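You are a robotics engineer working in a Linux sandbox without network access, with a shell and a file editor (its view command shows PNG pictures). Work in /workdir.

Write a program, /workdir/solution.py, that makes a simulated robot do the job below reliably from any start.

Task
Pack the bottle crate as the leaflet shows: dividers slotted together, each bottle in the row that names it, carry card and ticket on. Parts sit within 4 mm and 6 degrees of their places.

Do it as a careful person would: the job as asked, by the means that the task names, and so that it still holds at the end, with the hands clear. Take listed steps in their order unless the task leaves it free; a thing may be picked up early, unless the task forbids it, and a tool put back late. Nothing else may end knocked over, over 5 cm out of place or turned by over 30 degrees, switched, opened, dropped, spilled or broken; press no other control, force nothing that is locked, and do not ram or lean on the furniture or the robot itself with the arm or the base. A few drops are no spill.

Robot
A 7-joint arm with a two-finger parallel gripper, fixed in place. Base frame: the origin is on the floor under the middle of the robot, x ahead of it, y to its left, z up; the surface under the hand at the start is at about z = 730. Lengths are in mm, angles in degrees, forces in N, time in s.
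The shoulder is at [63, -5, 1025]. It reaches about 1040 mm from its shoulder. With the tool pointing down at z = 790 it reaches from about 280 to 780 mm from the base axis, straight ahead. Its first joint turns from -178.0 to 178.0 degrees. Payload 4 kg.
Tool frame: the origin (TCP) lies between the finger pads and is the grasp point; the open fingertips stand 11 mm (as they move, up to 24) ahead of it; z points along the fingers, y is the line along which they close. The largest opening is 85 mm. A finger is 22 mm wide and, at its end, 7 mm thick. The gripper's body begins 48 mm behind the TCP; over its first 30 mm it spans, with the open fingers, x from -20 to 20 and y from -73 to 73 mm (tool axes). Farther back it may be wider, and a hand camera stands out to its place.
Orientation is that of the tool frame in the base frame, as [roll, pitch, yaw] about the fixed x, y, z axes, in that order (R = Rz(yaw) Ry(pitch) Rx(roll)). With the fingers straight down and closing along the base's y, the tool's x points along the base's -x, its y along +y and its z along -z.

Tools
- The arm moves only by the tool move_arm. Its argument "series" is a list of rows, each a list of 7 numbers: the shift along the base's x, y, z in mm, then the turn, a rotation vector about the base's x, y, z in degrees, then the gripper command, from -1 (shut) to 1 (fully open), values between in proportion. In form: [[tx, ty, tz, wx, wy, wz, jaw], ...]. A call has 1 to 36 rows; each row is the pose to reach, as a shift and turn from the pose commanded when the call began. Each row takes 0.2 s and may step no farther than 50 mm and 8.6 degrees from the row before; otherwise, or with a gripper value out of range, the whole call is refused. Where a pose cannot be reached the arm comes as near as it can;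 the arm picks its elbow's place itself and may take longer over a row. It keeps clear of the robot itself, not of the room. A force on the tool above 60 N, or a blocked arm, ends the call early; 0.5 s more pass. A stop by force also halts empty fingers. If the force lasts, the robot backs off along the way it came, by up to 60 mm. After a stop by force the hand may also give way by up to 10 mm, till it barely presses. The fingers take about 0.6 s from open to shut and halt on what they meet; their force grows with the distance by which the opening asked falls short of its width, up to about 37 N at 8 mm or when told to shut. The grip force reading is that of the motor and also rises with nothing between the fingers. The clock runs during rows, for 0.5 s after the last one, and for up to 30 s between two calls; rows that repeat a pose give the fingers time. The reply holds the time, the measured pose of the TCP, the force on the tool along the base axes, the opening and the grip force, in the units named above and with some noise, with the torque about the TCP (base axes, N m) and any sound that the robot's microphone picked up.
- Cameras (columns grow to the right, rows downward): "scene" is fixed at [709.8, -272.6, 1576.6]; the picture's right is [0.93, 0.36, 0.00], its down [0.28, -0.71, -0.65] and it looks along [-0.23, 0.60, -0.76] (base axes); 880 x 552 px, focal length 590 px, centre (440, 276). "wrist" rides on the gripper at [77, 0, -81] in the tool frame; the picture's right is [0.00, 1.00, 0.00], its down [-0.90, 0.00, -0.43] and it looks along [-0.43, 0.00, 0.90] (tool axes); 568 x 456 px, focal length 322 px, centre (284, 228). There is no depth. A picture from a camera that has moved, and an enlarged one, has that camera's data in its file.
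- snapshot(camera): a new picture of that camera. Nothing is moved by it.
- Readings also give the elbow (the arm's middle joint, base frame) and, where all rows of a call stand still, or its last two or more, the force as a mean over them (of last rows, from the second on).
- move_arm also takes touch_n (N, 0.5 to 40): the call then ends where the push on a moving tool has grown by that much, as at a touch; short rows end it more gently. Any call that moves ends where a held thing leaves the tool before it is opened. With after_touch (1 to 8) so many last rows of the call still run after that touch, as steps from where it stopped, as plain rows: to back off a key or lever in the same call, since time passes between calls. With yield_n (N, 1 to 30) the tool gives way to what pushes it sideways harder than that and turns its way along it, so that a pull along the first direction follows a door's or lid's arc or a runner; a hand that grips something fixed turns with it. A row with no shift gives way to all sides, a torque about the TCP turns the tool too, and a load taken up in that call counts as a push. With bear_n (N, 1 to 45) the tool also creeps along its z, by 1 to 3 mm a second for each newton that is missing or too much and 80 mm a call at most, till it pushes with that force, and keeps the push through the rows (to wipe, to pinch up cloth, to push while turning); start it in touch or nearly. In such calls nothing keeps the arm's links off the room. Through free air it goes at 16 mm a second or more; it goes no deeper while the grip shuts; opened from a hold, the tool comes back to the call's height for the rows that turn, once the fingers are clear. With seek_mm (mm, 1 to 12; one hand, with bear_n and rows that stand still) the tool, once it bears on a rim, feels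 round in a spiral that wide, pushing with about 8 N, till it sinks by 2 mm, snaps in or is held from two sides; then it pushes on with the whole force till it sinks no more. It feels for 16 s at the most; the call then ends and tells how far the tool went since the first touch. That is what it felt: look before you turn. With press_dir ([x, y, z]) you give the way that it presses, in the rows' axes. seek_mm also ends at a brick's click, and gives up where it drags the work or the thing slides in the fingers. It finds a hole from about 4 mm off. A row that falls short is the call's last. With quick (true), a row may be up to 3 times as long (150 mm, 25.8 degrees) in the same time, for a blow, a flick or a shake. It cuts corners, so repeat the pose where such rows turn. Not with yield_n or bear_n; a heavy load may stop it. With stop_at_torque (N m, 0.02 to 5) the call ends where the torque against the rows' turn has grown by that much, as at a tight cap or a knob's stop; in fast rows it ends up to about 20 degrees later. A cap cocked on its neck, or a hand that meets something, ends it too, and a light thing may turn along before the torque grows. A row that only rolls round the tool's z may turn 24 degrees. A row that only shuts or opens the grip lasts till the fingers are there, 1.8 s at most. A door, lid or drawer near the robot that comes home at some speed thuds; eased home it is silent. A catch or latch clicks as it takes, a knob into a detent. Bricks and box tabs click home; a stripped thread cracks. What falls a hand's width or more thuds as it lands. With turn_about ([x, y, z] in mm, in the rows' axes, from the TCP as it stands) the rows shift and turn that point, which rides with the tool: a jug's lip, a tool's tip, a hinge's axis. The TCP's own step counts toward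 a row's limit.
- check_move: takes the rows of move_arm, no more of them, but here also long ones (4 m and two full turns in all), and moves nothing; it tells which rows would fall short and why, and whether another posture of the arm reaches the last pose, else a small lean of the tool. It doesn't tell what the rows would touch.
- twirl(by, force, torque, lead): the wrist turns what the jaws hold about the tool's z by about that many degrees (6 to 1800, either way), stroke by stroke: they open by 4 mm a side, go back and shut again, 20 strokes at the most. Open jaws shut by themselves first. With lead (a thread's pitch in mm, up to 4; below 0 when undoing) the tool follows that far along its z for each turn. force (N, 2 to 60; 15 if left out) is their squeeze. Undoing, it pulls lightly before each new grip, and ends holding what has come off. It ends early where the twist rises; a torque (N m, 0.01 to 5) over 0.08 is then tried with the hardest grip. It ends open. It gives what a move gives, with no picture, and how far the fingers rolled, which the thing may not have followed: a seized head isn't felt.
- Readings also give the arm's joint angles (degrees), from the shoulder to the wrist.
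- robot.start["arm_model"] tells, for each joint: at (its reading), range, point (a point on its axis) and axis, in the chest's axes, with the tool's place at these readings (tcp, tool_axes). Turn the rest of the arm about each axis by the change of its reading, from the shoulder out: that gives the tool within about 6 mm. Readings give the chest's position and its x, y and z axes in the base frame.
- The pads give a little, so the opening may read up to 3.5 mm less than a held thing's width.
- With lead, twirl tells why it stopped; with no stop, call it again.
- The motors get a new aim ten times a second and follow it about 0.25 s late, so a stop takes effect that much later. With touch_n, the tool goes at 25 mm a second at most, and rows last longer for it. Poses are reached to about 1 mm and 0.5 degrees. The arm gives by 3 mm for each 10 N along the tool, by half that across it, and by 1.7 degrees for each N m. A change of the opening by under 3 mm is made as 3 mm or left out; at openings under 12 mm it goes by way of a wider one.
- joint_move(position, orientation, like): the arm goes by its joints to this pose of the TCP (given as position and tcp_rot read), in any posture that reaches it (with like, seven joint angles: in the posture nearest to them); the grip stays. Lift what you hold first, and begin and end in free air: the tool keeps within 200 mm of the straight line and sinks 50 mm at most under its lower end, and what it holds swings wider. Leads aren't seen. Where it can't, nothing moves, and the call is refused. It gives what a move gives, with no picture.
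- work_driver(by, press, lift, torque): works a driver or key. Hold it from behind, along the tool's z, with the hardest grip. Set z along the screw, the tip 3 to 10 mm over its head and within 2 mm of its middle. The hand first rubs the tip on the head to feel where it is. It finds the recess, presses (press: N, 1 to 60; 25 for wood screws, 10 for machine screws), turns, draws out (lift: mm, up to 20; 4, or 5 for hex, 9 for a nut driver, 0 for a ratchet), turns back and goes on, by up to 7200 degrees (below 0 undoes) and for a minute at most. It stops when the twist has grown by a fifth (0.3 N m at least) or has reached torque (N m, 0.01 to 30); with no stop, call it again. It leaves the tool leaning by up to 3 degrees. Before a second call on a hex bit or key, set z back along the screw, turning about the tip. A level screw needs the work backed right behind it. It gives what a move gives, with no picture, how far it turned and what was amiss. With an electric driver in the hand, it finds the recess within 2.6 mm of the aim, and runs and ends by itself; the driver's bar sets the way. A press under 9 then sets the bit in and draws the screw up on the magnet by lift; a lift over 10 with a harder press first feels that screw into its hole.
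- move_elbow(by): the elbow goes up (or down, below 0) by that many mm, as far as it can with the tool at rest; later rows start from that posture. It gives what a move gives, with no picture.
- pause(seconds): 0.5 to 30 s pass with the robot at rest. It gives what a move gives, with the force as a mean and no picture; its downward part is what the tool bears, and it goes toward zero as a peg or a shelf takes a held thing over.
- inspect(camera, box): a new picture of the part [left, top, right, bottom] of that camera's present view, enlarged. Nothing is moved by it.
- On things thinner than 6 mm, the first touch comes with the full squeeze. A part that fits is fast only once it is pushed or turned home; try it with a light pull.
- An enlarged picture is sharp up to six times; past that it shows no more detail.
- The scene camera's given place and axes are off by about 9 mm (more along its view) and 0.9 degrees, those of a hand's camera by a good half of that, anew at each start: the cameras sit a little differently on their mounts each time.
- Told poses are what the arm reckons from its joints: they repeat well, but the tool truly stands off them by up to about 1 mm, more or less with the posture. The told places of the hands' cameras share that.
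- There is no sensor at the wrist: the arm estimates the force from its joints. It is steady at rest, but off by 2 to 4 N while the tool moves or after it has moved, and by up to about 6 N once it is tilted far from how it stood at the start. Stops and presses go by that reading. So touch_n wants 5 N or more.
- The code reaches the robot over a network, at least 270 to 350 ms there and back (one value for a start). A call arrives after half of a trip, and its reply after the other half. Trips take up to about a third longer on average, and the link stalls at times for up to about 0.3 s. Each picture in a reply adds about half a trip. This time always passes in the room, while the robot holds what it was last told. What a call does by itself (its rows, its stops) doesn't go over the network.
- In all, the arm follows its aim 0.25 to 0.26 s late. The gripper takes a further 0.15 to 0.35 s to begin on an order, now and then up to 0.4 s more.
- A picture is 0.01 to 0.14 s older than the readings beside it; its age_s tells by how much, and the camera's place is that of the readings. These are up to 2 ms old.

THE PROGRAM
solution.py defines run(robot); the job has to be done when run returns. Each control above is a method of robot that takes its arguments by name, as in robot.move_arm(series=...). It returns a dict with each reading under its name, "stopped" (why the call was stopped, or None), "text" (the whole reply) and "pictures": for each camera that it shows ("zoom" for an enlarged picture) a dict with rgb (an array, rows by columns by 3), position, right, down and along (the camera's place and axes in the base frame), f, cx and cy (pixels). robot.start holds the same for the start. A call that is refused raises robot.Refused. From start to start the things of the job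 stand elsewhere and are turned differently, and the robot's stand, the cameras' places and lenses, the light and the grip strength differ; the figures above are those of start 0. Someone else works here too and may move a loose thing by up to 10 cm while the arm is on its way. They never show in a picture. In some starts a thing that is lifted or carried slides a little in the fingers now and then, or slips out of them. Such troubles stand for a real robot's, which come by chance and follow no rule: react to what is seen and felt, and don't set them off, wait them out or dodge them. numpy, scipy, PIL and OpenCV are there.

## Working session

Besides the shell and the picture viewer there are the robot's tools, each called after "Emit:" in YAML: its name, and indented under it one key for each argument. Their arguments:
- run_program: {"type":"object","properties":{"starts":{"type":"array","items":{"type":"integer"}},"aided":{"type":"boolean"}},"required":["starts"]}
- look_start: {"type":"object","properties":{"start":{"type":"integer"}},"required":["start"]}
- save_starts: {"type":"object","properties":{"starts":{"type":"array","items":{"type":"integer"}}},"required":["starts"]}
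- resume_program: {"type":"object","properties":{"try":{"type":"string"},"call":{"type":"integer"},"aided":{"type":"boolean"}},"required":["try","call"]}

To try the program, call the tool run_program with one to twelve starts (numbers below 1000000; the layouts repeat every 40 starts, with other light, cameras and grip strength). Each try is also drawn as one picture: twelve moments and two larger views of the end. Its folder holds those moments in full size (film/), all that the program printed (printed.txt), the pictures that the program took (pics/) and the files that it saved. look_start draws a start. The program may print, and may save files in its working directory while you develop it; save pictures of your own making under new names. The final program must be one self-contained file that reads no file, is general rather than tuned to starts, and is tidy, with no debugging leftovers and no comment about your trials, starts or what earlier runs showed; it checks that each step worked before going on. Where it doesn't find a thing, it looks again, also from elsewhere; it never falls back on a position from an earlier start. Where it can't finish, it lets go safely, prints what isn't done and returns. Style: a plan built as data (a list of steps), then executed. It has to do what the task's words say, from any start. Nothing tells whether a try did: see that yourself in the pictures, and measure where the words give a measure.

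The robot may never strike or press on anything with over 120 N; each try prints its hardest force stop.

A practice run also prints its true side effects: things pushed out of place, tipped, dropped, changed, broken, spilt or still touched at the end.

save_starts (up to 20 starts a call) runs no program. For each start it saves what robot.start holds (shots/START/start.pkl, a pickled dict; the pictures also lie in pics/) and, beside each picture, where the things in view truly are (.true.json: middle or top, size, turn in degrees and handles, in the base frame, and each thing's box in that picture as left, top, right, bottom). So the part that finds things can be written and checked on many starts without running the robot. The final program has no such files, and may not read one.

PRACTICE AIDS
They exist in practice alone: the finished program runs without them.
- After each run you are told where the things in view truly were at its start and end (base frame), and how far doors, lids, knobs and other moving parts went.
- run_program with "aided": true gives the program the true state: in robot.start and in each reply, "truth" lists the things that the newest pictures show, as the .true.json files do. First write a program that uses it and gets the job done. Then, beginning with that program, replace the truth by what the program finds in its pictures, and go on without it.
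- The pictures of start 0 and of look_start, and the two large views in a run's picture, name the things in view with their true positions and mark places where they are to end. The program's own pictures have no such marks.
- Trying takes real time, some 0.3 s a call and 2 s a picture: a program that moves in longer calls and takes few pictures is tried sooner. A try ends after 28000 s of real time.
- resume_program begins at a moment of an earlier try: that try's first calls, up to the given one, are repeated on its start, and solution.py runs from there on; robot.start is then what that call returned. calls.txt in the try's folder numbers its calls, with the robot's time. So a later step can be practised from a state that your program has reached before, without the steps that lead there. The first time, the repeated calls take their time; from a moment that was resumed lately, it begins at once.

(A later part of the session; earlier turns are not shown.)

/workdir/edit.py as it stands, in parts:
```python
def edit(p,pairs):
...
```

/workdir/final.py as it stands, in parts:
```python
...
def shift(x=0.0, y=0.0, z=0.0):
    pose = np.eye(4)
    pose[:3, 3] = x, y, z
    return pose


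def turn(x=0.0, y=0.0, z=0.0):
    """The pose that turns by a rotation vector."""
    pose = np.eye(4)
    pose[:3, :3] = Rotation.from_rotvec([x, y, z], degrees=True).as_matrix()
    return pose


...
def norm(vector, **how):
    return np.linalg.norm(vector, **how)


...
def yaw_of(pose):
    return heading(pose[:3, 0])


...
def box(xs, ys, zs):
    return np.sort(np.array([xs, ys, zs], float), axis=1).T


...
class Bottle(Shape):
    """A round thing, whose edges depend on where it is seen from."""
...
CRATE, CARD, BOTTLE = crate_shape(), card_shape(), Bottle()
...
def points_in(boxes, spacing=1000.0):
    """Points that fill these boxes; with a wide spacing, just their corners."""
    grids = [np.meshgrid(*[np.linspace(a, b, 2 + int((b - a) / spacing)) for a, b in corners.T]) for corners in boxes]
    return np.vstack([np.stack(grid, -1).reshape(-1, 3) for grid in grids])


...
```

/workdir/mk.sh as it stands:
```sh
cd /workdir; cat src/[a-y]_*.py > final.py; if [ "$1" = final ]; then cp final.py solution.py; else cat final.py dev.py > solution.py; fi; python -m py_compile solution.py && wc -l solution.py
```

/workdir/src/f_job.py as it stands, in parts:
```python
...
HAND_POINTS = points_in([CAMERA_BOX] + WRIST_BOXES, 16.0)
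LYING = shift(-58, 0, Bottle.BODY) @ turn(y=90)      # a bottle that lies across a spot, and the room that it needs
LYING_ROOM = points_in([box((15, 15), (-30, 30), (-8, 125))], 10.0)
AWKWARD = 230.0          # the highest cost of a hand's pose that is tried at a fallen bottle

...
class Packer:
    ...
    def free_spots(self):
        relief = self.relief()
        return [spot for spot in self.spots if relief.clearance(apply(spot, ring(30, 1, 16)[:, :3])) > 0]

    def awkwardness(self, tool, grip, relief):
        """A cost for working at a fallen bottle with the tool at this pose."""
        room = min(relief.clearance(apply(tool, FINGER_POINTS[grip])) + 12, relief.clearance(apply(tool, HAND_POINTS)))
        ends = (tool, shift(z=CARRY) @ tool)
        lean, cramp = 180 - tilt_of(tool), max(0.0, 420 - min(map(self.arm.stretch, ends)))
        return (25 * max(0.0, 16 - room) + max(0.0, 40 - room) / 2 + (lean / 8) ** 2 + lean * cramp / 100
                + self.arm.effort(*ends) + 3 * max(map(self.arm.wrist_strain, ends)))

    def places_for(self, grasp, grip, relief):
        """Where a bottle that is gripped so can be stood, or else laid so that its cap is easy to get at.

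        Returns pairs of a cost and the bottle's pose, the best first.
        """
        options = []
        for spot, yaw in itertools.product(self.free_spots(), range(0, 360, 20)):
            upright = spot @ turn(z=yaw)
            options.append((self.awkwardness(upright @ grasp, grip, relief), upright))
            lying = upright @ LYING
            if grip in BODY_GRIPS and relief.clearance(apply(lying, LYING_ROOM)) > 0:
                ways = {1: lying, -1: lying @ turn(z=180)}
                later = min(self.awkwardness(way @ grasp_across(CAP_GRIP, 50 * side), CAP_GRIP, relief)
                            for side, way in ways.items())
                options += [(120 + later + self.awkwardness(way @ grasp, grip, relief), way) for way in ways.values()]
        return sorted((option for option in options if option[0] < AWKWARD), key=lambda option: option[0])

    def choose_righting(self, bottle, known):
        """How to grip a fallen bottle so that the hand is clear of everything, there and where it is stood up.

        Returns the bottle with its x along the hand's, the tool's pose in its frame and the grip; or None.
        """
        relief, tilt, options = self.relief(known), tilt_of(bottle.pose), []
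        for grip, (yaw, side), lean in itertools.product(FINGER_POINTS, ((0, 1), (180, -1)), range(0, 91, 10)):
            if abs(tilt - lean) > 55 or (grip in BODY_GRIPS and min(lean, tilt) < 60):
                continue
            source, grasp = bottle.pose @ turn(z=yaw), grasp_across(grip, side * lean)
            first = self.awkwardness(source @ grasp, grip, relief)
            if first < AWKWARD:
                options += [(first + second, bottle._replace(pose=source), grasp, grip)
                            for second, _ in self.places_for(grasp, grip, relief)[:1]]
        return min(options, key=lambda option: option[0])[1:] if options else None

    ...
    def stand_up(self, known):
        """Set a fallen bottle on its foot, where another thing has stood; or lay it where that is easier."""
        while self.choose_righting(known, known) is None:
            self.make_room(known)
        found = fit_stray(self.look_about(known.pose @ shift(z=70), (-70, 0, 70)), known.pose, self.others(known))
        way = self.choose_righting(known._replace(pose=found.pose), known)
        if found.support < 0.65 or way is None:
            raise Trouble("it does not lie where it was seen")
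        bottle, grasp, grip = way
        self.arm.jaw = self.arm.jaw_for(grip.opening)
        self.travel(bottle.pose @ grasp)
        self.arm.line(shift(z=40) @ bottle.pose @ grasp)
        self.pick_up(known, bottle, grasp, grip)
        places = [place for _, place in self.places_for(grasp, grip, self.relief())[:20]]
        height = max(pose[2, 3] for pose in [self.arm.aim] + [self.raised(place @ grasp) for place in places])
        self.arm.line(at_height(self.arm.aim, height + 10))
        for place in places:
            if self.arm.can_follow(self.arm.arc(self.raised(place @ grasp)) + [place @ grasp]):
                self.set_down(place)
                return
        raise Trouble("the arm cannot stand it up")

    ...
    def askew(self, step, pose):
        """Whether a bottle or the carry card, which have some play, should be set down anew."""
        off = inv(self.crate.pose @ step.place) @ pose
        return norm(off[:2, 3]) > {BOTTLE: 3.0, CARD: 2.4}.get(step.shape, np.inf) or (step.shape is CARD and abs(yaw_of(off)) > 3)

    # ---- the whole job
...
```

```bash
cd /workdir && cp -r src src_v034 && cat > p35.py <<'EOF'
from edit import edit
edit('src/f_job.py',[
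('''LYING = shift(-58, 0, Bottle.BODY) @ turn(y=90)      # a bottle that lies across a spot, and the room that it needs
LYING_ROOM = points_in([box((15, 15), (-30, 30), (-8, 125))], 10.0)
''',''),
(('    def places_for(self, grasp, grip, relief):','    def choose_righting('),'''    def places_for(self, grasp, grip, relief):
        """Where a bottle that is gripped so can be stood: pairs of a cost and the bottle's pose, the best first."""
        places = [spot @ turn(z=yaw) for spot in self.free_spots() for yaw in range(0, 360, 20)]
        options = [(self.awkwardness(place @ grasp, grip, relief), place) for place in places]
        return sorted((option for option in options if option[0] < AWKWARD), key=lambda option: option[0])

'''),
('"""Set a fallen bottle on its foot, where another thing has stood; or lay it where that is easier."""','"""Set a fallen bottle on its foot, where another thing has stood."""'),
('''        return norm(off[:2, 3]) > {BOTTLE: 3.0, CARD: 2.4}.get(step.shape, np.inf) or (step.shape is CARD and abs(yaw_of(off)) > 3)
''','''        if step.shape is CARD:
            return norm(off[:2, 3]) > 2.4 or abs(yaw_of(off)) > 3
        return step.shape is BOTTLE and norm(off[:2, 3]) > 3.0
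'''),
])
EOF
cat edit.py; python p35.py && sed -n '/def places_for/,/def set_down/p' src/f_job.py && sh mk.sh
```

```text
def edit(p,pairs):
    s=open(p).read()
    for a,b in pairs:
        if isinstance(a,tuple):
            i=s.index(a[0]); j=s.index(a[1],i) if a[1] else len(s); s=s[:i]+b+s[j:]
        else:
            assert s.count(a)==1,(p,a,s.count(a)); s=s.replace(a,b)
    open(p,'w').write(s)
    def places_for(self, grasp, grip, relief):
        """Where a bottle that is gripped so can be stood: pairs of a cost and the bottle's pose, the best first."""
        places = [spot @ turn(z=yaw) for spot in self.free_spots() for yaw in range(0, 360, 20)]
        options = [(self.awkwardness(place @ grasp, grip, relief), place) for place in places]
        return sorted((option for option in options if option[0] < AWKWARD), key=lambda option: option[0])

    def choose_righting(self, bottle, known):
        """How to grip a fallen bottle so that the hand is clear of everything, there and where it is stood up.

        Returns the bottle with its x along the hand's, the tool's pose in its frame and the grip; or None.
        """
        relief, tilt, options = self.relief(known), tilt_of(bottle.pose), []
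        for grip, (yaw, side), lean in itertools.product(FINGER_POINTS, ((0, 1), (180, -1)), range(0, 91, 10)):
            if abs(tilt - lean) > 55 or (grip in BODY_GRIPS and min(lean, tilt) < 60):
                continue
            source, grasp = bottle.pose @ turn(z=yaw), grasp_across(grip, side * lean)
            first = self.awkwardness(source @ grasp, grip, relief)
            if first < AWKWARD:
                options += [(first + second, bottle._replace(pose=source), grasp, grip)
                            for second, _ in self.places_for(grasp, grip, relief)[:1]]
        return min(options, key=lambda option: option[0])[1:] if options else None

    def set_down(self, place):
1678 solution.py
```

Emit:
run_program:
  starts: [82,120,123,125,127,129,131,133,135,137,138,139]
  aided: true

```text
start 82: the program ran to its end; ended at 879 s after 404 calls; force stops 0; side effects: none; picture: runs/035_start82/film.png
truly, at the start (base frame, mm): bottle crate middle [325.0, 360.0, 780.0], turned -50.0 degrees; short divider middle [-19.0, 485.0, 767.0], turned -47.0 degrees; short divider middle [5.0, 508.0, 767.0], turned -47.0 degrees; short divider middle [30.0, 531.0, 767.0], turned -47.0 degrees; long divider middle [86.0, 521.0, 767.0], turned -47.0 degrees; long divider middle [111.0, 545.0, 767.0], turned -47.0 degrees; carry card middle [188.0, 617.0, 765.0], turned -47.0 degrees; round ticket middle [101.0, 406.0, 756.0], turned -47.0 degrees; small olive oil bottle middle [601.0, 156.0, 792.0], turned -146.0 degrees; small olive oil bottle middle [548.0, -18.0, 792.0], turned 29.0 degrees; small olive oil bottle middle [598.0, 272.0, 792.0], turned -72.0 degrees; small vinegar bottle middle [544.0, 99.0, 792.0], turned 103.0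 degrees; small vinegar bottle middle [428.0, 103.0, 792.0], turned -45.0 degrees; small vinegar bottle middle [718.0, 152.0, 792.0], turned 2.0 degrees; small date syrup bottle middle [605.0, 39.0, 792.0], turned 140.0 degrees; small date syrup bottle middle [661.0, 95.0, 792.0], turned -109.0 degrees
truly, at the end (base frame, mm): bottle crate middle [325.0, 360.0, 780.0], turned -50.0 degrees; short divider middle [328.0, 362.0, 769.0], turned -140.0 degrees; short divider middle [296.0, 400.0, 769.0], turned -140.0 degrees; short divider middle [360.0, 324.0, 769.0], turned -140.0 degrees; long divider middle [347.0, 378.0, 769.0], turned -50.0 degrees; long divider middle [309.0, 346.0, 769.0], turned -50.0 degrees; carry card middle [328.0, 362.0, 861.0], turned -50.0 degrees; round ticket middle [263.0, 307.0, 756.0], turned -50.0 degrees; small olive oil bottle middle [280.0, 419.0, 794.0], turned -41.0 degrees; small olive oil bottle middle [317.0, 451.0, 794.0], turned 159.0 degrees; small olive oil bottle middle [240.0, 387.0, 794.0], turned 28.0 degrees; small vinegar bottle middle [312.0, 381.0, 794.0], turned -142.0 degrees; small vinegar bottle middle [350.0, 414.0, 794.0], turned 53.0 degrees; small vinegar bottle middle [274.0, 348.0, 794.0], turned 117.0 degrees; small date syrup bottle middle [383.0, 376.0, 794.0], turned -105.0 degrees; small date syrup bottle middle [344.0, 343.0, 794.0], turned 6.0 degrees
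ticket: the arm fell short of a pose
ticket: the arm fell short of a pose
The crate is packed.

start 120: the program ran to its end; ended at 785 s after 355 calls; force stops 0; side effects: none; picture: runs/035_start120/film.png
truly, at the start (base frame, mm): bottle crate middle [455.0, 392.0, 780.0], turned -57.0 degrees; short divider middle [108.0, 518.0, 767.0], turned -45.0 degrees; short divider middle [132.0, 542.0, 767.0], turned -45.0 degrees; short divider middle [156.0, 566.0, 767.0], turned -45.0 degrees; long divider middle [212.0, 559.0, 767.0], turned -45.0 degrees; long divider middle [236.0, 583.0, 767.0], turned -45.0 degrees; carry card middle [311.0, 658.0, 765.0], turned -45.0 degrees; round ticket middle [231.0, 443.0, 756.0], turned -45.0 degrees; small olive oil bottle middle [707.0, 191.0, 792.0], turned -146.0 degrees; small olive oil bottle middle [654.0, 18.0, 792.0], turned 29.0 degrees; small olive oil bottle middle [703.0, 308.0, 792.0], turned -72.0 degrees; small vinegar bottle middle [650.0, 135.0, 792.0], turned 103.0 degrees; small vinegar bottle middle [534.0, 138.0, 792.0], turned -45.0 degrees; small vinegar bottle middle [824.0, 188.0, 792.0], turned 2.0 degrees; small date syrup bottle middle [711.0, 75.0, 792.0], turned 140.0 degrees; small date syrup bottle middle [767.0, 131.0, 792.0], turned -109.0 degrees
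truly, at the end (base frame, mm): bottle crate middle [454.0, 392.0, 780.0], turned -57.0 degrees; short divider middle [458.0, 395.0, 769.0], turned -148.0 degrees; short divider middle [431.0, 437.0, 769.0], turned -148.0 degrees; short divider middle [485.0, 353.0, 769.0], turned -148.0 degrees; long divider middle [479.0, 408.0, 769.0], turned -57.0 degrees; long divider middle [437.0, 381.0, 769.0], turned -57.0 degrees; carry card middle [459.0, 394.0, 861.0], turned -57.0 degrees; round ticket middle [386.0, 349.0, 756.0], turned -57.0 degrees; small olive oil bottle middle [417.0, 458.0, 794.0], turned -54.0 degrees; small olive oil bottle middle [459.0, 485.0, 794.0], turned 137.0 degrees; small olive oil bottle middle [376.0, 431.0, 794.0], turned 20.0 degrees; small vinegar bottle middle [444.0, 416.0, 794.0], turned -149.0 degrees; small vinegar bottle middle [403.0, 389.0, 794.0], turned 109.0 degrees; small date syrup bottle middle [513.0, 401.0, 794.0], turned -113.0 degrees; small date syrup bottle middle [471.0, 375.0, 794.0], turned -2.0 degrees; small date syrup bottle middle [429.0, 347.0, 794.0], turned 58.0 degrees
The crate is packed.

start 123: the program ran to its end; ended at 775 s after 356 calls; force stops 0; side effects: none; picture: runs/035_start123/film.png
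truly, at the start (base frame, mm): bottle crate middle [399.0, 315.0, 780.0], turned -52.0 degrees; short divider middle [4.0, 457.0, 767.0], turned -44.0 degrees; short divider middle [28.0, 481.0, 767.0], turned -44.0 degrees; short divider middle [51.0, 506.0, 767.0], turned -44.0 degrees; long divider middle [107.0, 499.0, 767.0], turned -44.0 degrees; long divider middle [131.0, 524.0, 767.0], turned -44.0 degrees; carry card middle [204.0, 600.0, 765.0], turned -44.0 degrees; round ticket middle [128.0, 384.0, 756.0], turned -44.0 degrees; small olive oil bottle middle [636.0, 120.0, 792.0], turned -146.0 degrees; small olive oil bottle middle [583.0, -53.0, 792.0], turned 29.0 degrees; small olive oil bottle middle [633.0, 237.0, 792.0], turned -72.0 degrees; small vinegar bottle middle [580.0, 64.0, 792.0], turned 103.0 degrees; small vinegar bottle middle [463.0, 67.0, 792.0], turned -45.0 degrees; small vinegar bottle middle [753.0, 117.0, 792.0], turned 2.0 degrees; small date syrup bottle middle [640.0, 4.0, 792.0], turned 140.0 degrees; small date syrup bottle middle [697.0, 60.0, 792.0], turned -109.0 degrees
truly, at the end (base frame, mm): bottle crate middle [398.0, 315.0, 780.0], turned -52.0 degrees; short divider middle [401.0, 318.0, 769.0], turned -142.0 degrees; short divider middle [370.0, 357.0, 769.0], turned -142.0 degrees; short divider middle [432.0, 279.0, 769.0], turned -142.0 degrees; long divider middle [382.0, 302.0, 769.0], turned -52.0 degrees; carry card middle [401.0, 319.0, 861.0], turned -52.0 degrees; round ticket middle [334.0, 265.0, 756.0], turned -52.0 degrees; small olive oil bottle middle [355.0, 377.0, 794.0], turned -33.0 degrees; small olive oil bottle middle [394.0, 407.0, 794.0], turned 158.0 degrees; small olive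 oil bottle middle [316.0, 347.0, 794.0], turned 26.0 degrees; small vinegar bottle middle [386.0, 337.0, 794.0], turned -144.0 degrees; small vinegar bottle middle [347.0, 306.0, 794.0], turned 115.0 degrees; small date syrup bottle middle [456.0, 328.0, 794.0], turned -107.0 degrees; small date syrup bottle middle [417.0, 298.0, 794.0], turned 4.0 degrees; small date syrup bottle middle [378.0, 268.0, 794.0], turned 63.0 degrees; small rose water bottle middle [448.0, 258.0, 794.0], turned 14.0 degrees
The crate is packed.

start 125: the program ran to its end; ended at 736 s after 309 calls; force stops 0; side effects: none; picture: runs/035_start125/film.png
truly, at the start (base frame, mm): bottle crate middle [262.0, 433.0, 780.0], turned -50.0 degrees; short divider middle [-112.0, 571.0, 767.0], turned -43.0 degrees; short divider middle [-89.0, 596.0, 767.0], turned -43.0 degrees; short divider middle [-66.0, 621.0, 767.0], turned -43.0 degrees; long divider middle [-10.0, 615.0, 767.0], turned -43.0 degrees; long divider middle [13.0, 640.0, 767.0], turned -43.0 degrees; carry card middle [85.0, 717.0, 765.0], turned -43.0 degrees; round ticket middle [13.0, 500.0, 756.0], turned -43.0 degrees; small olive oil bottle middle [495.0, 262.0, 792.0], turned -146.0 degrees; small olive oil bottle middle [442.0, 89.0, 792.0], turned 29.0 degrees; small olive oil bottle middle [491.0, 378.0, 792.0], turned -72.0 degrees; small vinegar bottle middle [438.0, 205.0, 792.0], turned 103.0 degrees; small vinegar bottle middle [322.0, 209.0, 792.0], turned -45.0 degrees; small vinegar bottle middle [612.0, 258.0, 792.0], turned 2.0 degrees; small date syrup bottle middle [498.0, 145.0, 792.0], turned 140.0 degrees; small date syrup bottle middle [555.0, 202.0, 792.0],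 turned -109.0 degrees
truly, at the end (base frame, mm): bottle crate middle [262.0, 434.0, 780.0], turned -50.0 degrees; short divider middle [265.0, 436.0, 769.0], turned -140.0 degrees; short divider middle [-89.0, 597.0, 776.0], turned -42.0 degrees; short divider middle [233.0, 475.0, 769.0], turned 40.0 degrees; long divider middle [284.0, 452.0, 769.0], turned -50.0 degrees; long divider middle [246.0, 420.0, 769.0], turned -50.0 degrees; carry card middle [86.0, 718.0, 765.0], turned -43.0 degrees; round ticket middle [14.0, 501.0, 756.0], turned -43.0 degrees; small olive oil bottle middle [495.0, 262.0, 792.0], turned -146.0 degrees; small olive oil bottle middle [442.0, 89.0, 792.0], turned 29.0 degrees; small vinegar bottle middle [438.0, 205.0, 792.0], turned 103.0 degrees; small vinegar bottle middle [322.0, 209.0, 792.0], turned -45.0 degrees; small date syrup bottle middle [498.0, 145.0, 792.0], turned 140.0 degrees; small date syrup bottle middle [555.0, 202.0, 792.0], turned -109.0 degrees; small rose water bottle middle [378.0, 265.0, 792.0], turned 66.0 degrees; small rose water bottle middle [382.0, 149.0, 792.0], turned -8.0 degrees
short divider: stopped in row 4: the held thing left the tool; the commanded pose is now the measured one
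short divider: it was not found
short divider: it is not where it was seen
short divider: it is not where it was seen
short divider: it is not where it was seen
short divider: it does not go in
Giving up: it does not go in. Not done: short divider, olive oil, olive oil, olive oil, vinegar, vinegar, vinegar, date syrup, date syrup, date syrup, rose water, rose water, rose water, carry card, ticket.

start 127: the program ran to its end; ended at 1056 s after 467 calls; force stops 0; side effects: none; picture: runs/035_start127/film.png
truly, at the start (base frame, mm): bottle crate middle [429.0, 176.0, 780.0], turned -90.0 degrees; short divider middle [283.0, 511.0, 767.0], turned -90.0 degrees; short divider middle [317.0, 511.0, 767.0], turned -90.0 degrees; short divider middle [351.0, 510.0, 767.0], turned -90.0 degrees; long divider middle [384.0, 465.0, 767.0], turned -90.0 degrees; long divider middle [418.0, 465.0, 767.0], turned -90.0 degrees; carry card middle [524.0, 464.0, 765.0], turned -90.0 degrees; round ticket middle [316.0, 371.0, 756.0], turned -90.0 degrees; small olive oil bottle middle [485.0, -165.0, 792.0], turned 169.0 degrees; small olive oil bottle middle [325.0, -250.0, 792.0], turned -16.0 degrees; small olive oil bottle middle [565.0, -80.0, 792.0], turned -117.0 degrees; small vinegar bottle middle [405.0, -165.0, 792.0], turned 58.0 degrees; small vinegar bottle middle [325.0, -80.0, 792.0], turned -90.0 degrees; small vinegar bottle middle [565.0, -250.0, 792.0], turned -43.0 degrees; small date syrup bottle middle [405.0, -250.0, 792.0], turned 95.0 degrees; small date syrup bottle middle [485.0, -250.0, 792.0], turned -154.0 degrees
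truly, at the end (base frame, mm): bottle crate middle [429.0, 176.0, 780.0], turned -90.0 degrees; short divider middle [433.0, 176.0, 769.0], turned 180.0 degrees; short divider middle [433.0, 226.0, 769.0], turned 180.0 degrees; short divider middle [433.0, 126.0, 769.0], turned 180.0 degrees; long divider middle [458.0, 175.0, 769.0], turned -90.0 degrees; long divider middle [408.0, 175.0, 769.0], turned -90.0 degrees; carry card middle [433.0, 175.0, 861.0], turned -90.0 degrees; round ticket middle [348.0, 175.0, 756.0], turned -90.0 degrees; small olive oil bottle middle [432.0, 250.0, 794.0], turned -101.0 degrees; small olive oil bottle middle [483.0, 250.0, 794.0], turned 74.0 degrees; small olive oil bottle middle [384.0, 251.0, 794.0], turned -27.0 degrees; small vinegar bottle middle [433.0, 200.0, 794.0], turned 147.0 degrees; small vinegar bottle middle [482.0, 200.0, 794.0], turned 0.0 degrees; small vinegar bottle middle [383.0, 201.0, 794.0], turned 47.0 degrees; small date syrup bottle middle [483.0, 150.0, 794.0], turned -175.0 degrees; small date syrup bottle middle [434.0, 150.0, 794.0], turned -64.0 degrees
date syrup: stopped in row 6: the held thing left the tool; the commanded pose is now the measured one
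date syrup: stopped in row 5: the held thing left the tool; the commanded pose is now the measured one
rose water: stopped in row 5: the held thing left the tool; the commanded pose is now the measured one
The crate is packed.

start 129: the program ran to its end; ended at 760 s after 357 calls; force stops 0; side effects: none; picture: runs/035_start129/film.png
truly, at the start (base frame, mm): bottle crate middle [381.0, 371.0, 780.0], turned -24.0 degrees; short divider middle [30.0, 502.0, 767.0], turned -44.0 degrees; short divider middle [54.0, 526.0, 767.0], turned -44.0 degrees; short divider middle [78.0, 551.0, 767.0], turned -44.0 degrees; long divider middle [134.0, 544.0, 767.0], turned -44.0 degrees; long divider middle [157.0, 568.0, 767.0], turned -44.0 degrees; carry card middle [231.0, 644.0, 765.0], turned -44.0 degrees; round ticket middle [155.0, 429.0, 756.0], turned -44.0 degrees; small olive oil bottle middle [636.0, 191.0, 792.0], turned -146.0 degrees; small olive oil bottle middle [583.0, 18.0, 792.0], turned 29.0 degrees; small olive oil bottle middle [633.0, 308.0, 792.0], turned -72.0 degrees; small vinegar bottle middle [580.0, 135.0, 792.0], turned 103.0 degrees; small vinegar bottle middle [463.0, 138.0, 792.0], turned -45.0 degrees; small vinegar bottle middle [753.0, 188.0, 792.0], turned 2.0 degrees; small date syrup bottle middle [640.0, 75.0, 792.0], turned 140.0 degrees; small date syrup bottle middle [696.0, 131.0, 792.0], turned -109.0 degrees
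truly, at the end (base frame, mm): bottle crate middle [381.0, 371.0, 780.0], turned -24.0 degrees; short divider middle [383.0, 375.0, 769.0], turned -114.0 degrees; short divider middle [339.0, 396.0, 769.0], turned -114.0 degrees; short divider middle [429.0, 354.0, 769.0], turned -114.0 degrees; long divider middle [394.0, 398.0, 769.0], turned -24.0 degrees; long divider middle [373.0, 352.0, 769.0], turned -24.0 degrees; carry card middle [383.0, 373.0, 861.0], turned -24.0 degrees; round ticket middle [348.0, 297.0, 756.0], turned -24.0 degrees; small olive oil bottle middle [316.0, 406.0, 794.0], turned -171.0 degrees; small olive oil bottle middle [336.0, 452.0, 794.0], turned 4.0 degrees; small olive oil bottle middle [295.0, 360.0, 794.0], turned -96.0 degrees; small vinegar bottle middle [361.0, 385.0, 794.0], turned 79.0 degrees; small vinegar bottle middle [381.0, 431.0, 794.0], turned -70.0 degrees; small vinegar bottle middle [339.0, 340.0, 794.0], turned -22.0 degrees; small date syrup bottle middle [426.0, 410.0, 794.0], turned 116.0 degrees; small date syrup bottle middle [406.0, 364.0, 794.0], turned -133.0 degrees
The crate is packed.

start 131: the program ran to its end; ended at 779 s after 355 calls; force stops 0; side effects: none; picture: runs/035_start131/film.png
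truly, at the start (base frame, mm): bottle crate middle [340.0, 506.0, 780.0], turned -47.0 degrees; short divider middle [-2.0, 606.0, 767.0], turned -40.0 degrees; short divider middle [20.0, 632.0, 767.0], turned -40.0 degrees; short divider middle [42.0, 658.0, 767.0], turned -40.0 degrees; long divider middle [98.0, 655.0, 767.0], turned -40.0 degrees; long divider middle [120.0, 681.0, 767.0], turned -40.0 degrees; carry card middle [188.0, 762.0, 765.0], turned -40.0 degrees; round ticket middle [127.0, 542.0, 756.0], turned -40.0 degrees; small olive oil bottle middle [601.0, 297.0, 792.0], turned -146.0 degrees; small olive oil bottle middle [548.0, 124.0, 792.0], turned 29.0 degrees; small olive oil bottle middle [597.0, 414.0, 792.0], turned -72.0 degrees; small vinegar bottle middle [544.0, 241.0, 792.0], turned 103.0 degrees; small vinegar bottle middle [428.0, 244.0, 792.0], turned -45.0 degrees; small vinegar bottle middle [718.0, 294.0, 792.0], turned 2.0 degrees; small date syrup bottle middle [605.0, 181.0, 792.0], turned 140.0 degrees; small date syrup bottle middle [661.0, 237.0, 792.0], turned -109.0 degrees
truly, at the end (base frame, mm): bottle crate middle [340.0, 506.0, 780.0], turned -47.0 degrees; short divider middle [343.0, 510.0, 769.0], turned -137.0 degrees; short divider middle [308.0, 545.0, 769.0], turned -137.0 degrees; short divider middle [378.0, 474.0, 769.0], turned -137.0 degrees; long divider middle [325.0, 492.0, 769.0], turned -46.0 degrees; carry card middle [342.0, 510.0, 861.0], turned -47.0 degrees; round ticket middle [280.0, 451.0, 756.0], turned -47.0 degrees; small olive oil bottle middle [291.0, 563.0, 794.0], turned -43.0 degrees; small olive oil bottle middle [328.0, 597.0, 794.0], turned 147.0 degrees; small olive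 oil bottle middle [255.0, 529.0, 794.0], turned 16.0 degrees; small vinegar bottle middle [327.0, 527.0, 794.0], turned -154.0 degrees; small vinegar bottle middle [290.0, 493.0, 794.0], turned 105.0 degrees; small date syrup bottle middle [397.0, 525.0, 794.0], turned -117.0 degrees; small date syrup bottle middle [361.0, 490.0, 794.0], turned -6.0 degrees; small date syrup bottle middle [325.0, 457.0, 794.0], turned 54.0 degrees; small rose water bottle middle [394.0, 455.0, 794.0], turned 155.0 degrees
The crate is packed.

start 133: the program ran to its end; ended at 780 s after 366 calls; force stops 0; side effects: none; picture: runs/035_start133/film.png
truly, at the start (base frame, mm): bottle crate middle [343.0, 345.0, 780.0], turned -32.0 degrees; short divider middle [2.0, 483.0, 767.0], turned -45.0 degrees; short divider middle [26.0, 507.0, 767.0], turned -45.0 degrees; short divider middle [50.0, 531.0, 767.0], turned -45.0 degrees; long divider middle [106.0, 523.0, 767.0], turned -45.0 degrees; long divider middle [130.0, 547.0, 767.0], turned -45.0 degrees; carry card middle [205.0, 622.0, 765.0], turned -45.0 degrees; round ticket middle [125.0, 408.0, 756.0], turned -45.0 degrees; small olive oil bottle middle [601.0, 156.0, 792.0], turned -146.0 degrees; small olive oil bottle middle [548.0, -17.0, 792.0], turned 29.0 degrees; small olive oil bottle middle [597.0, 272.0, 792.0], turned -72.0 degrees; small vinegar bottle middle [544.0, 99.0, 792.0], turned 103.0 degrees; small vinegar bottle middle [428.0, 103.0, 792.0], turned -45.0 degrees; small vinegar bottle middle [718.0, 152.0, 792.0], turned 2.0 degrees; small date syrup bottle middle [605.0, 39.0, 792.0], turned 140.0 degrees; small date syrup bottle middle [661.0, 96.0, 792.0], turned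 -109.0 degrees
truly, at the end (base frame, mm): bottle crate middle [343.0, 345.0, 780.0], turned -32.0 degrees; short divider middle [345.0, 349.0, 769.0], turned -123.0 degrees; short divider middle [303.0, 375.0, 769.0], turned -122.0 degrees; short divider middle [387.0, 322.0, 769.0], turned -123.0 degrees; long divider middle [359.0, 370.0, 769.0], turned -32.0 degrees; long divider middle [332.0, 328.0, 769.0], turned -32.0 degrees; carry card middle [345.0, 349.0, 861.0], turned -32.0 degrees; round ticket middle [300.0, 276.0, 756.0], turned -32.0 degrees; small olive oil bottle middle [282.0, 389.0, 794.0], turned -29.0 degrees; small olive oil bottle middle [309.0, 431.0, 794.0], turned 177.0 degrees; small olive oil bottle middle [255.0, 347.0, 794.0], turned 45.0 degrees; small vinegar bottle middle [325.0, 363.0, 794.0], turned 71.0 degrees; small vinegar bottle middle [350.0, 405.0, 794.0], turned -78.0 degrees; small vinegar bottle middle [297.0, 320.0, 794.0], turned -30.0 degrees; small date syrup bottle middle [393.0, 377.0, 794.0], turned 108.0 degrees; small date syrup bottle middle [366.0, 336.0, 794.0], turned -141.0 degrees
The crate is packed.

start 135: the program ran to its end; ended at 787 s after 370 calls; force stops 0; side effects: none; picture: runs/035_start135/film.png
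truly, at the start (base frame, mm): bottle crate middle [430.0, -23.0, 780.0], turned -83.0 degrees; short divider middle [274.0, 378.0, 767.0], turned -91.0 degrees; short divider middle [308.0, 377.0, 767.0], turned -91.0 degrees; short divider middle [342.0, 377.0, 767.0], turned -91.0 degrees; long divider middle [376.0, 331.0, 767.0], turned -91.0 degrees; long divider middle [410.0, 331.0, 767.0], turned -91.0 degrees; carry card middle [516.0, 329.0, 765.0], turned -91.0 degrees; round ticket middle [306.0, 237.0, 756.0], turned -91.0 degrees; small olive oil bottle middle [485.0, -315.0, 792.0], turned 169.0 degrees; small olive oil bottle middle [325.0, -400.0, 792.0], turned -16.0 degrees; small olive oil bottle middle [565.0, -230.0, 792.0], turned -117.0 degrees; small vinegar bottle middle [405.0, -315.0, 792.0], turned 58.0 degrees; small vinegar bottle middle [325.0, -230.0, 792.0], turned -90.0 degrees; small vinegar bottle middle [565.0, -400.0, 792.0], turned -43.0 degrees; small date syrup bottle middle [405.0, -400.0, 792.0], turned 95.0 degrees; small date syrup bottle middle [485.0, -400.0, 792.0], turned -154.0 degrees
truly, at the end (base frame, mm): bottle crate middle [429.0, -22.0, 780.0], turned -83.0 degrees; short divider middle [434.0, -22.0, 769.0], turned -173.0 degrees; short divider middle [428.0, 27.0, 769.0], turned -173.0 degrees; short divider middle [440.0, -72.0, 769.0], turned -173.0 degrees; long divider middle [459.0, -19.0, 769.0], turned -83.0 degrees; long divider middle [409.0, -25.0, 769.0], turned -83.0 degrees; carry card middle [434.0, -23.0, 861.0], turned -82.0 degrees; round ticket middle [349.0, -33.0, 756.0], turned -83.0 degrees; small olive oil bottle middle [425.0, 52.0, 794.0], turned -94.0 degrees; small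 olive oil bottle middle [473.0, 58.0, 794.0], turned 83.0 degrees; small olive oil bottle middle [375.0, 45.0, 794.0], turned -20.0 degrees; small vinegar bottle middle [430.0, 2.0, 794.0], turned 89.0 degrees; small vinegar bottle middle [479.0, 8.0, 794.0], turned -53.0 degrees; small vinegar bottle middle [381.0, -3.0, 794.0], turned -6.0 degrees; small date syrup bottle middle [437.0, -47.0, 794.0], turned -132.0 degrees; small date syrup bottle middle [388.0, -53.0, 794.0], turned -58.0 degrees
The crate is packed.

start 137: the program ran to its end; ended at 785 s after 359 calls; force stops 0; side effects: none; picture: runs/035_start137/film.png
truly, at the start (base frame, mm): bottle crate middle [456.0, 120.0, 780.0], turned -82.0 degrees; short divider middle [277.0, 470.0, 767.0], turned -89.0 degrees; short divider middle [311.0, 471.0, 767.0], turned -89.0 degrees; short divider middle [345.0, 472.0, 767.0], turned -89.0 degrees; long divider middle [380.0, 428.0, 767.0], turned -89.0 degrees; long divider middle [414.0, 429.0, 767.0], turned -89.0 degrees; carry card middle [520.0, 431.0, 765.0], turned -89.0 degrees; round ticket middle [314.0, 331.0, 756.0], turned -89.0 degrees; small olive oil bottle middle [485.0, -165.0, 792.0], turned 169.0 degrees; small olive oil bottle middle [325.0, -250.0, 792.0], turned -16.0 degrees; small olive oil bottle middle [565.0, -80.0, 792.0], turned -117.0 degrees; small vinegar bottle middle [405.0, -165.0, 792.0], turned 58.0 degrees; small vinegar bottle middle [325.0, -80.0, 792.0], turned -90.0 degrees; small vinegar bottle middle [565.0, -250.0, 792.0], turned -43.0 degrees; small date syrup bottle middle [405.0, -250.0, 792.0], turned 95.0 degrees; small date syrup bottle middle [485.0, -250.0, 792.0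], turned -154.0 degrees
truly, at the end (base frame, mm): bottle crate middle [456.0, 120.0, 780.0], turned -82.0 degrees; short divider middle [460.0, 121.0, 769.0], turned -172.0 degrees; short divider middle [454.0, 171.0, 769.0], turned -172.0 degrees; short divider middle [468.0, 72.0, 769.0], turned -172.0 degrees; long divider middle [436.0, 118.0, 769.0], turned -82.0 degrees; carry card middle [460.0, 121.0, 861.0], turned -82.0 degrees; round ticket middle [376.0, 110.0, 756.0], turned 99.0 degrees; small olive oil bottle middle [451.0, 195.0, 794.0], turned -92.0 degrees; small olive oil bottle middle [500.0, 201.0, 794.0], turned 82.0 degrees; small olive oil bottle middle [401.0, 188.0, 794.0], turned -19.0 degrees; small vinegar bottle middle [456.0, 146.0, 794.0], turned 156.0 degrees; small vinegar bottle middle [506.0, 152.0, 794.0], turned 8.0 degrees; small vinegar bottle middle [409.0, 139.0, 794.0], turned 55.0 degrees; small date syrup bottle middle [514.0, 102.0, 794.0], turned -167.0 degrees; small date syrup bottle middle [465.0, 95.0, 794.0], turned -56.0 degrees; small date syrup bottle middle [415.0, 89.0, 794.0], turned 18.0 degrees
The crate is packed.

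start 138: the program ran to its end; ended at 779 s after 356 calls; force stops 0; side effects: none; picture: runs/035_start138/film.png
truly, at the start (base frame, mm): bottle crate middle [448.0, 399.0, 780.0], turned -54.0 degrees; short divider middle [78.0, 535.0, 767.0], turned -43.0 degrees; short divider middle [101.0, 560.0, 767.0], turned -43.0 degrees; short divider middle [124.0, 585.0, 767.0], turned -43.0 degrees; long divider middle [180.0, 579.0, 767.0], turned -43.0 degrees; long divider middle [204.0, 604.0, 767.0], turned -43.0 degrees; carry card middle [276.0, 681.0, 765.0], turned -43.0 degrees; round ticket middle [203.0, 464.0, 756.0], turned -43.0 degrees; small olive oil bottle middle [672.0, 227.0, 792.0], turned -146.0 degrees; small olive oil bottle middle [619.0, 53.0, 792.0], turned 29.0 degrees; small olive oil bottle middle [668.0, 343.0, 792.0], turned -72.0 degrees; small vinegar bottle middle [615.0, 170.0, 792.0], turned 103.0 degrees; small vinegar bottle middle [498.0, 173.0, 792.0], turned -45.0 degrees; small vinegar bottle middle [788.0, 223.0, 792.0], turned 2.0 degrees; small date syrup bottle middle [675.0, 110.0, 792.0], turned 140.0 degrees; small date syrup bottle middle [732.0, 166.0, 792.0], turned -109.0 degrees
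truly, at the end (base frame, mm): bottle crate middle [449.0, 400.0, 780.0], turned -54.0 degrees; short divider middle [454.0, 403.0, 769.0], turned -144.0 degrees; short divider middle [424.0, 444.0, 769.0], turned -144.0 degrees; short divider middle [483.0, 362.0, 769.0], turned -145.0 degrees; long divider middle [474.0, 417.0, 769.0], turned -54.0 degrees; long divider middle [433.0, 388.0, 769.0], turned -54.0 degrees; carry card middle [453.0, 403.0, 861.0], turned -54.0 degrees; round ticket middle [383.0, 353.0, 756.0], turned -54.0 degrees; small olive oil bottle middle [410.0, 464.0, 794.0], turned -50.0 degrees; small olive oil bottle middle [452.0, 492.0, 794.0], turned 137.0 degrees; small olive oil bottle middle [370.0, 434.0, 794.0], turned 24.0 degrees; small vinegar bottle middle [439.0, 422.0, 794.0], turned -161.0 degrees; small vinegar bottle middle [480.0, 452.0, 794.0], turned 51.0 degrees; small vinegar bottle middle [399.0, 392.0, 794.0], turned 98.0 degrees; small date syrup bottle middle [509.0, 411.0, 794.0], turned -109.0 degrees; small date syrup bottle middle [469.0, 382.0, 794.0], turned 2.0 degrees
The crate is packed.

start 139: the program ran to its end; ended at 758 s after 355 calls; force stops 0; side effects: none; picture: runs/035_start139/film.png
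truly, at the start (base frame, mm): bottle crate middle [355.0, 436.0, 780.0], turned -41.0 degrees; short divider middle [-37.0, 574.0, 767.0], turned -41.0 degrees; short divider middle [-14.0, 600.0, 767.0], turned -41.0 degrees; short divider middle [8.0, 625.0, 767.0], turned -41.0 degrees; long divider middle [64.0, 622.0, 767.0], turned -41.0 degrees; long divider middle [86.0, 647.0, 767.0], turned -41.0 degrees; carry card middle [156.0, 727.0, 765.0], turned -41.0 degrees; round ticket middle [91.0, 508.0, 756.0], turned -41.0 degrees; small olive oil bottle middle [566.0, 262.0, 792.0], turned -146.0 degrees; small olive oil bottle middle [513.0, 88.0, 792.0], turned 29.0 degrees; small olive oil bottle middle [562.0, 378.0, 792.0], turned -72.0 degrees; small vinegar bottle middle [509.0, 205.0, 792.0], turned 103.0 degrees; small vinegar bottle middle [392.0, 209.0, 792.0], turned -45.0 degrees; small vinegar bottle middle [682.0, 258.0, 792.0], turned 2.0 degrees; small date syrup bottle middle [569.0, 145.0, 792.0], turned 140.0 degrees; small date syrup bottle middle [626.0, 202.0, 792.0], turned -109.0 degrees
truly, at the end (base frame, mm): bottle crate middle [355.0, 437.0, 780.0], turned -41.0 degrees; short divider middle [359.0, 441.0, 769.0], turned -131.0 degrees; short divider middle [321.0, 473.0, 769.0], turned -131.0 degrees; short divider middle [397.0, 408.0, 769.0], turned -131.0 degrees; long divider middle [342.0, 422.0, 769.0], turned -41.0 degrees; carry card middle [359.0, 441.0, 861.0], turned -40.0 degrees; round ticket middle [303.0, 375.0, 756.0], turned -41.0 degrees; small olive oil bottle middle [303.0, 489.0, 794.0], turned -37.0 degrees; small olive oil bottle middle [335.0, 527.0, 794.0], turned 153.0 degrees; small olive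 oil bottle middle [270.0, 451.0, 794.0], turned 22.0 degrees; small vinegar bottle middle [341.0, 458.0, 794.0], turned -144.0 degrees; small vinegar bottle middle [373.0, 494.0, 794.0], turned 50.0 degrees; small vinegar bottle middle [308.0, 419.0, 794.0], turned 111.0 degrees; small date syrup bottle middle [411.0, 462.0, 794.0], turned -113.0 degrees; small date syrup bottle middle [379.0, 424.0, 794.0], turned 0.0 degrees; small date syrup bottle middle [346.0, 387.0, 794.0], turned 74.0 degrees
The crate is packed.
```

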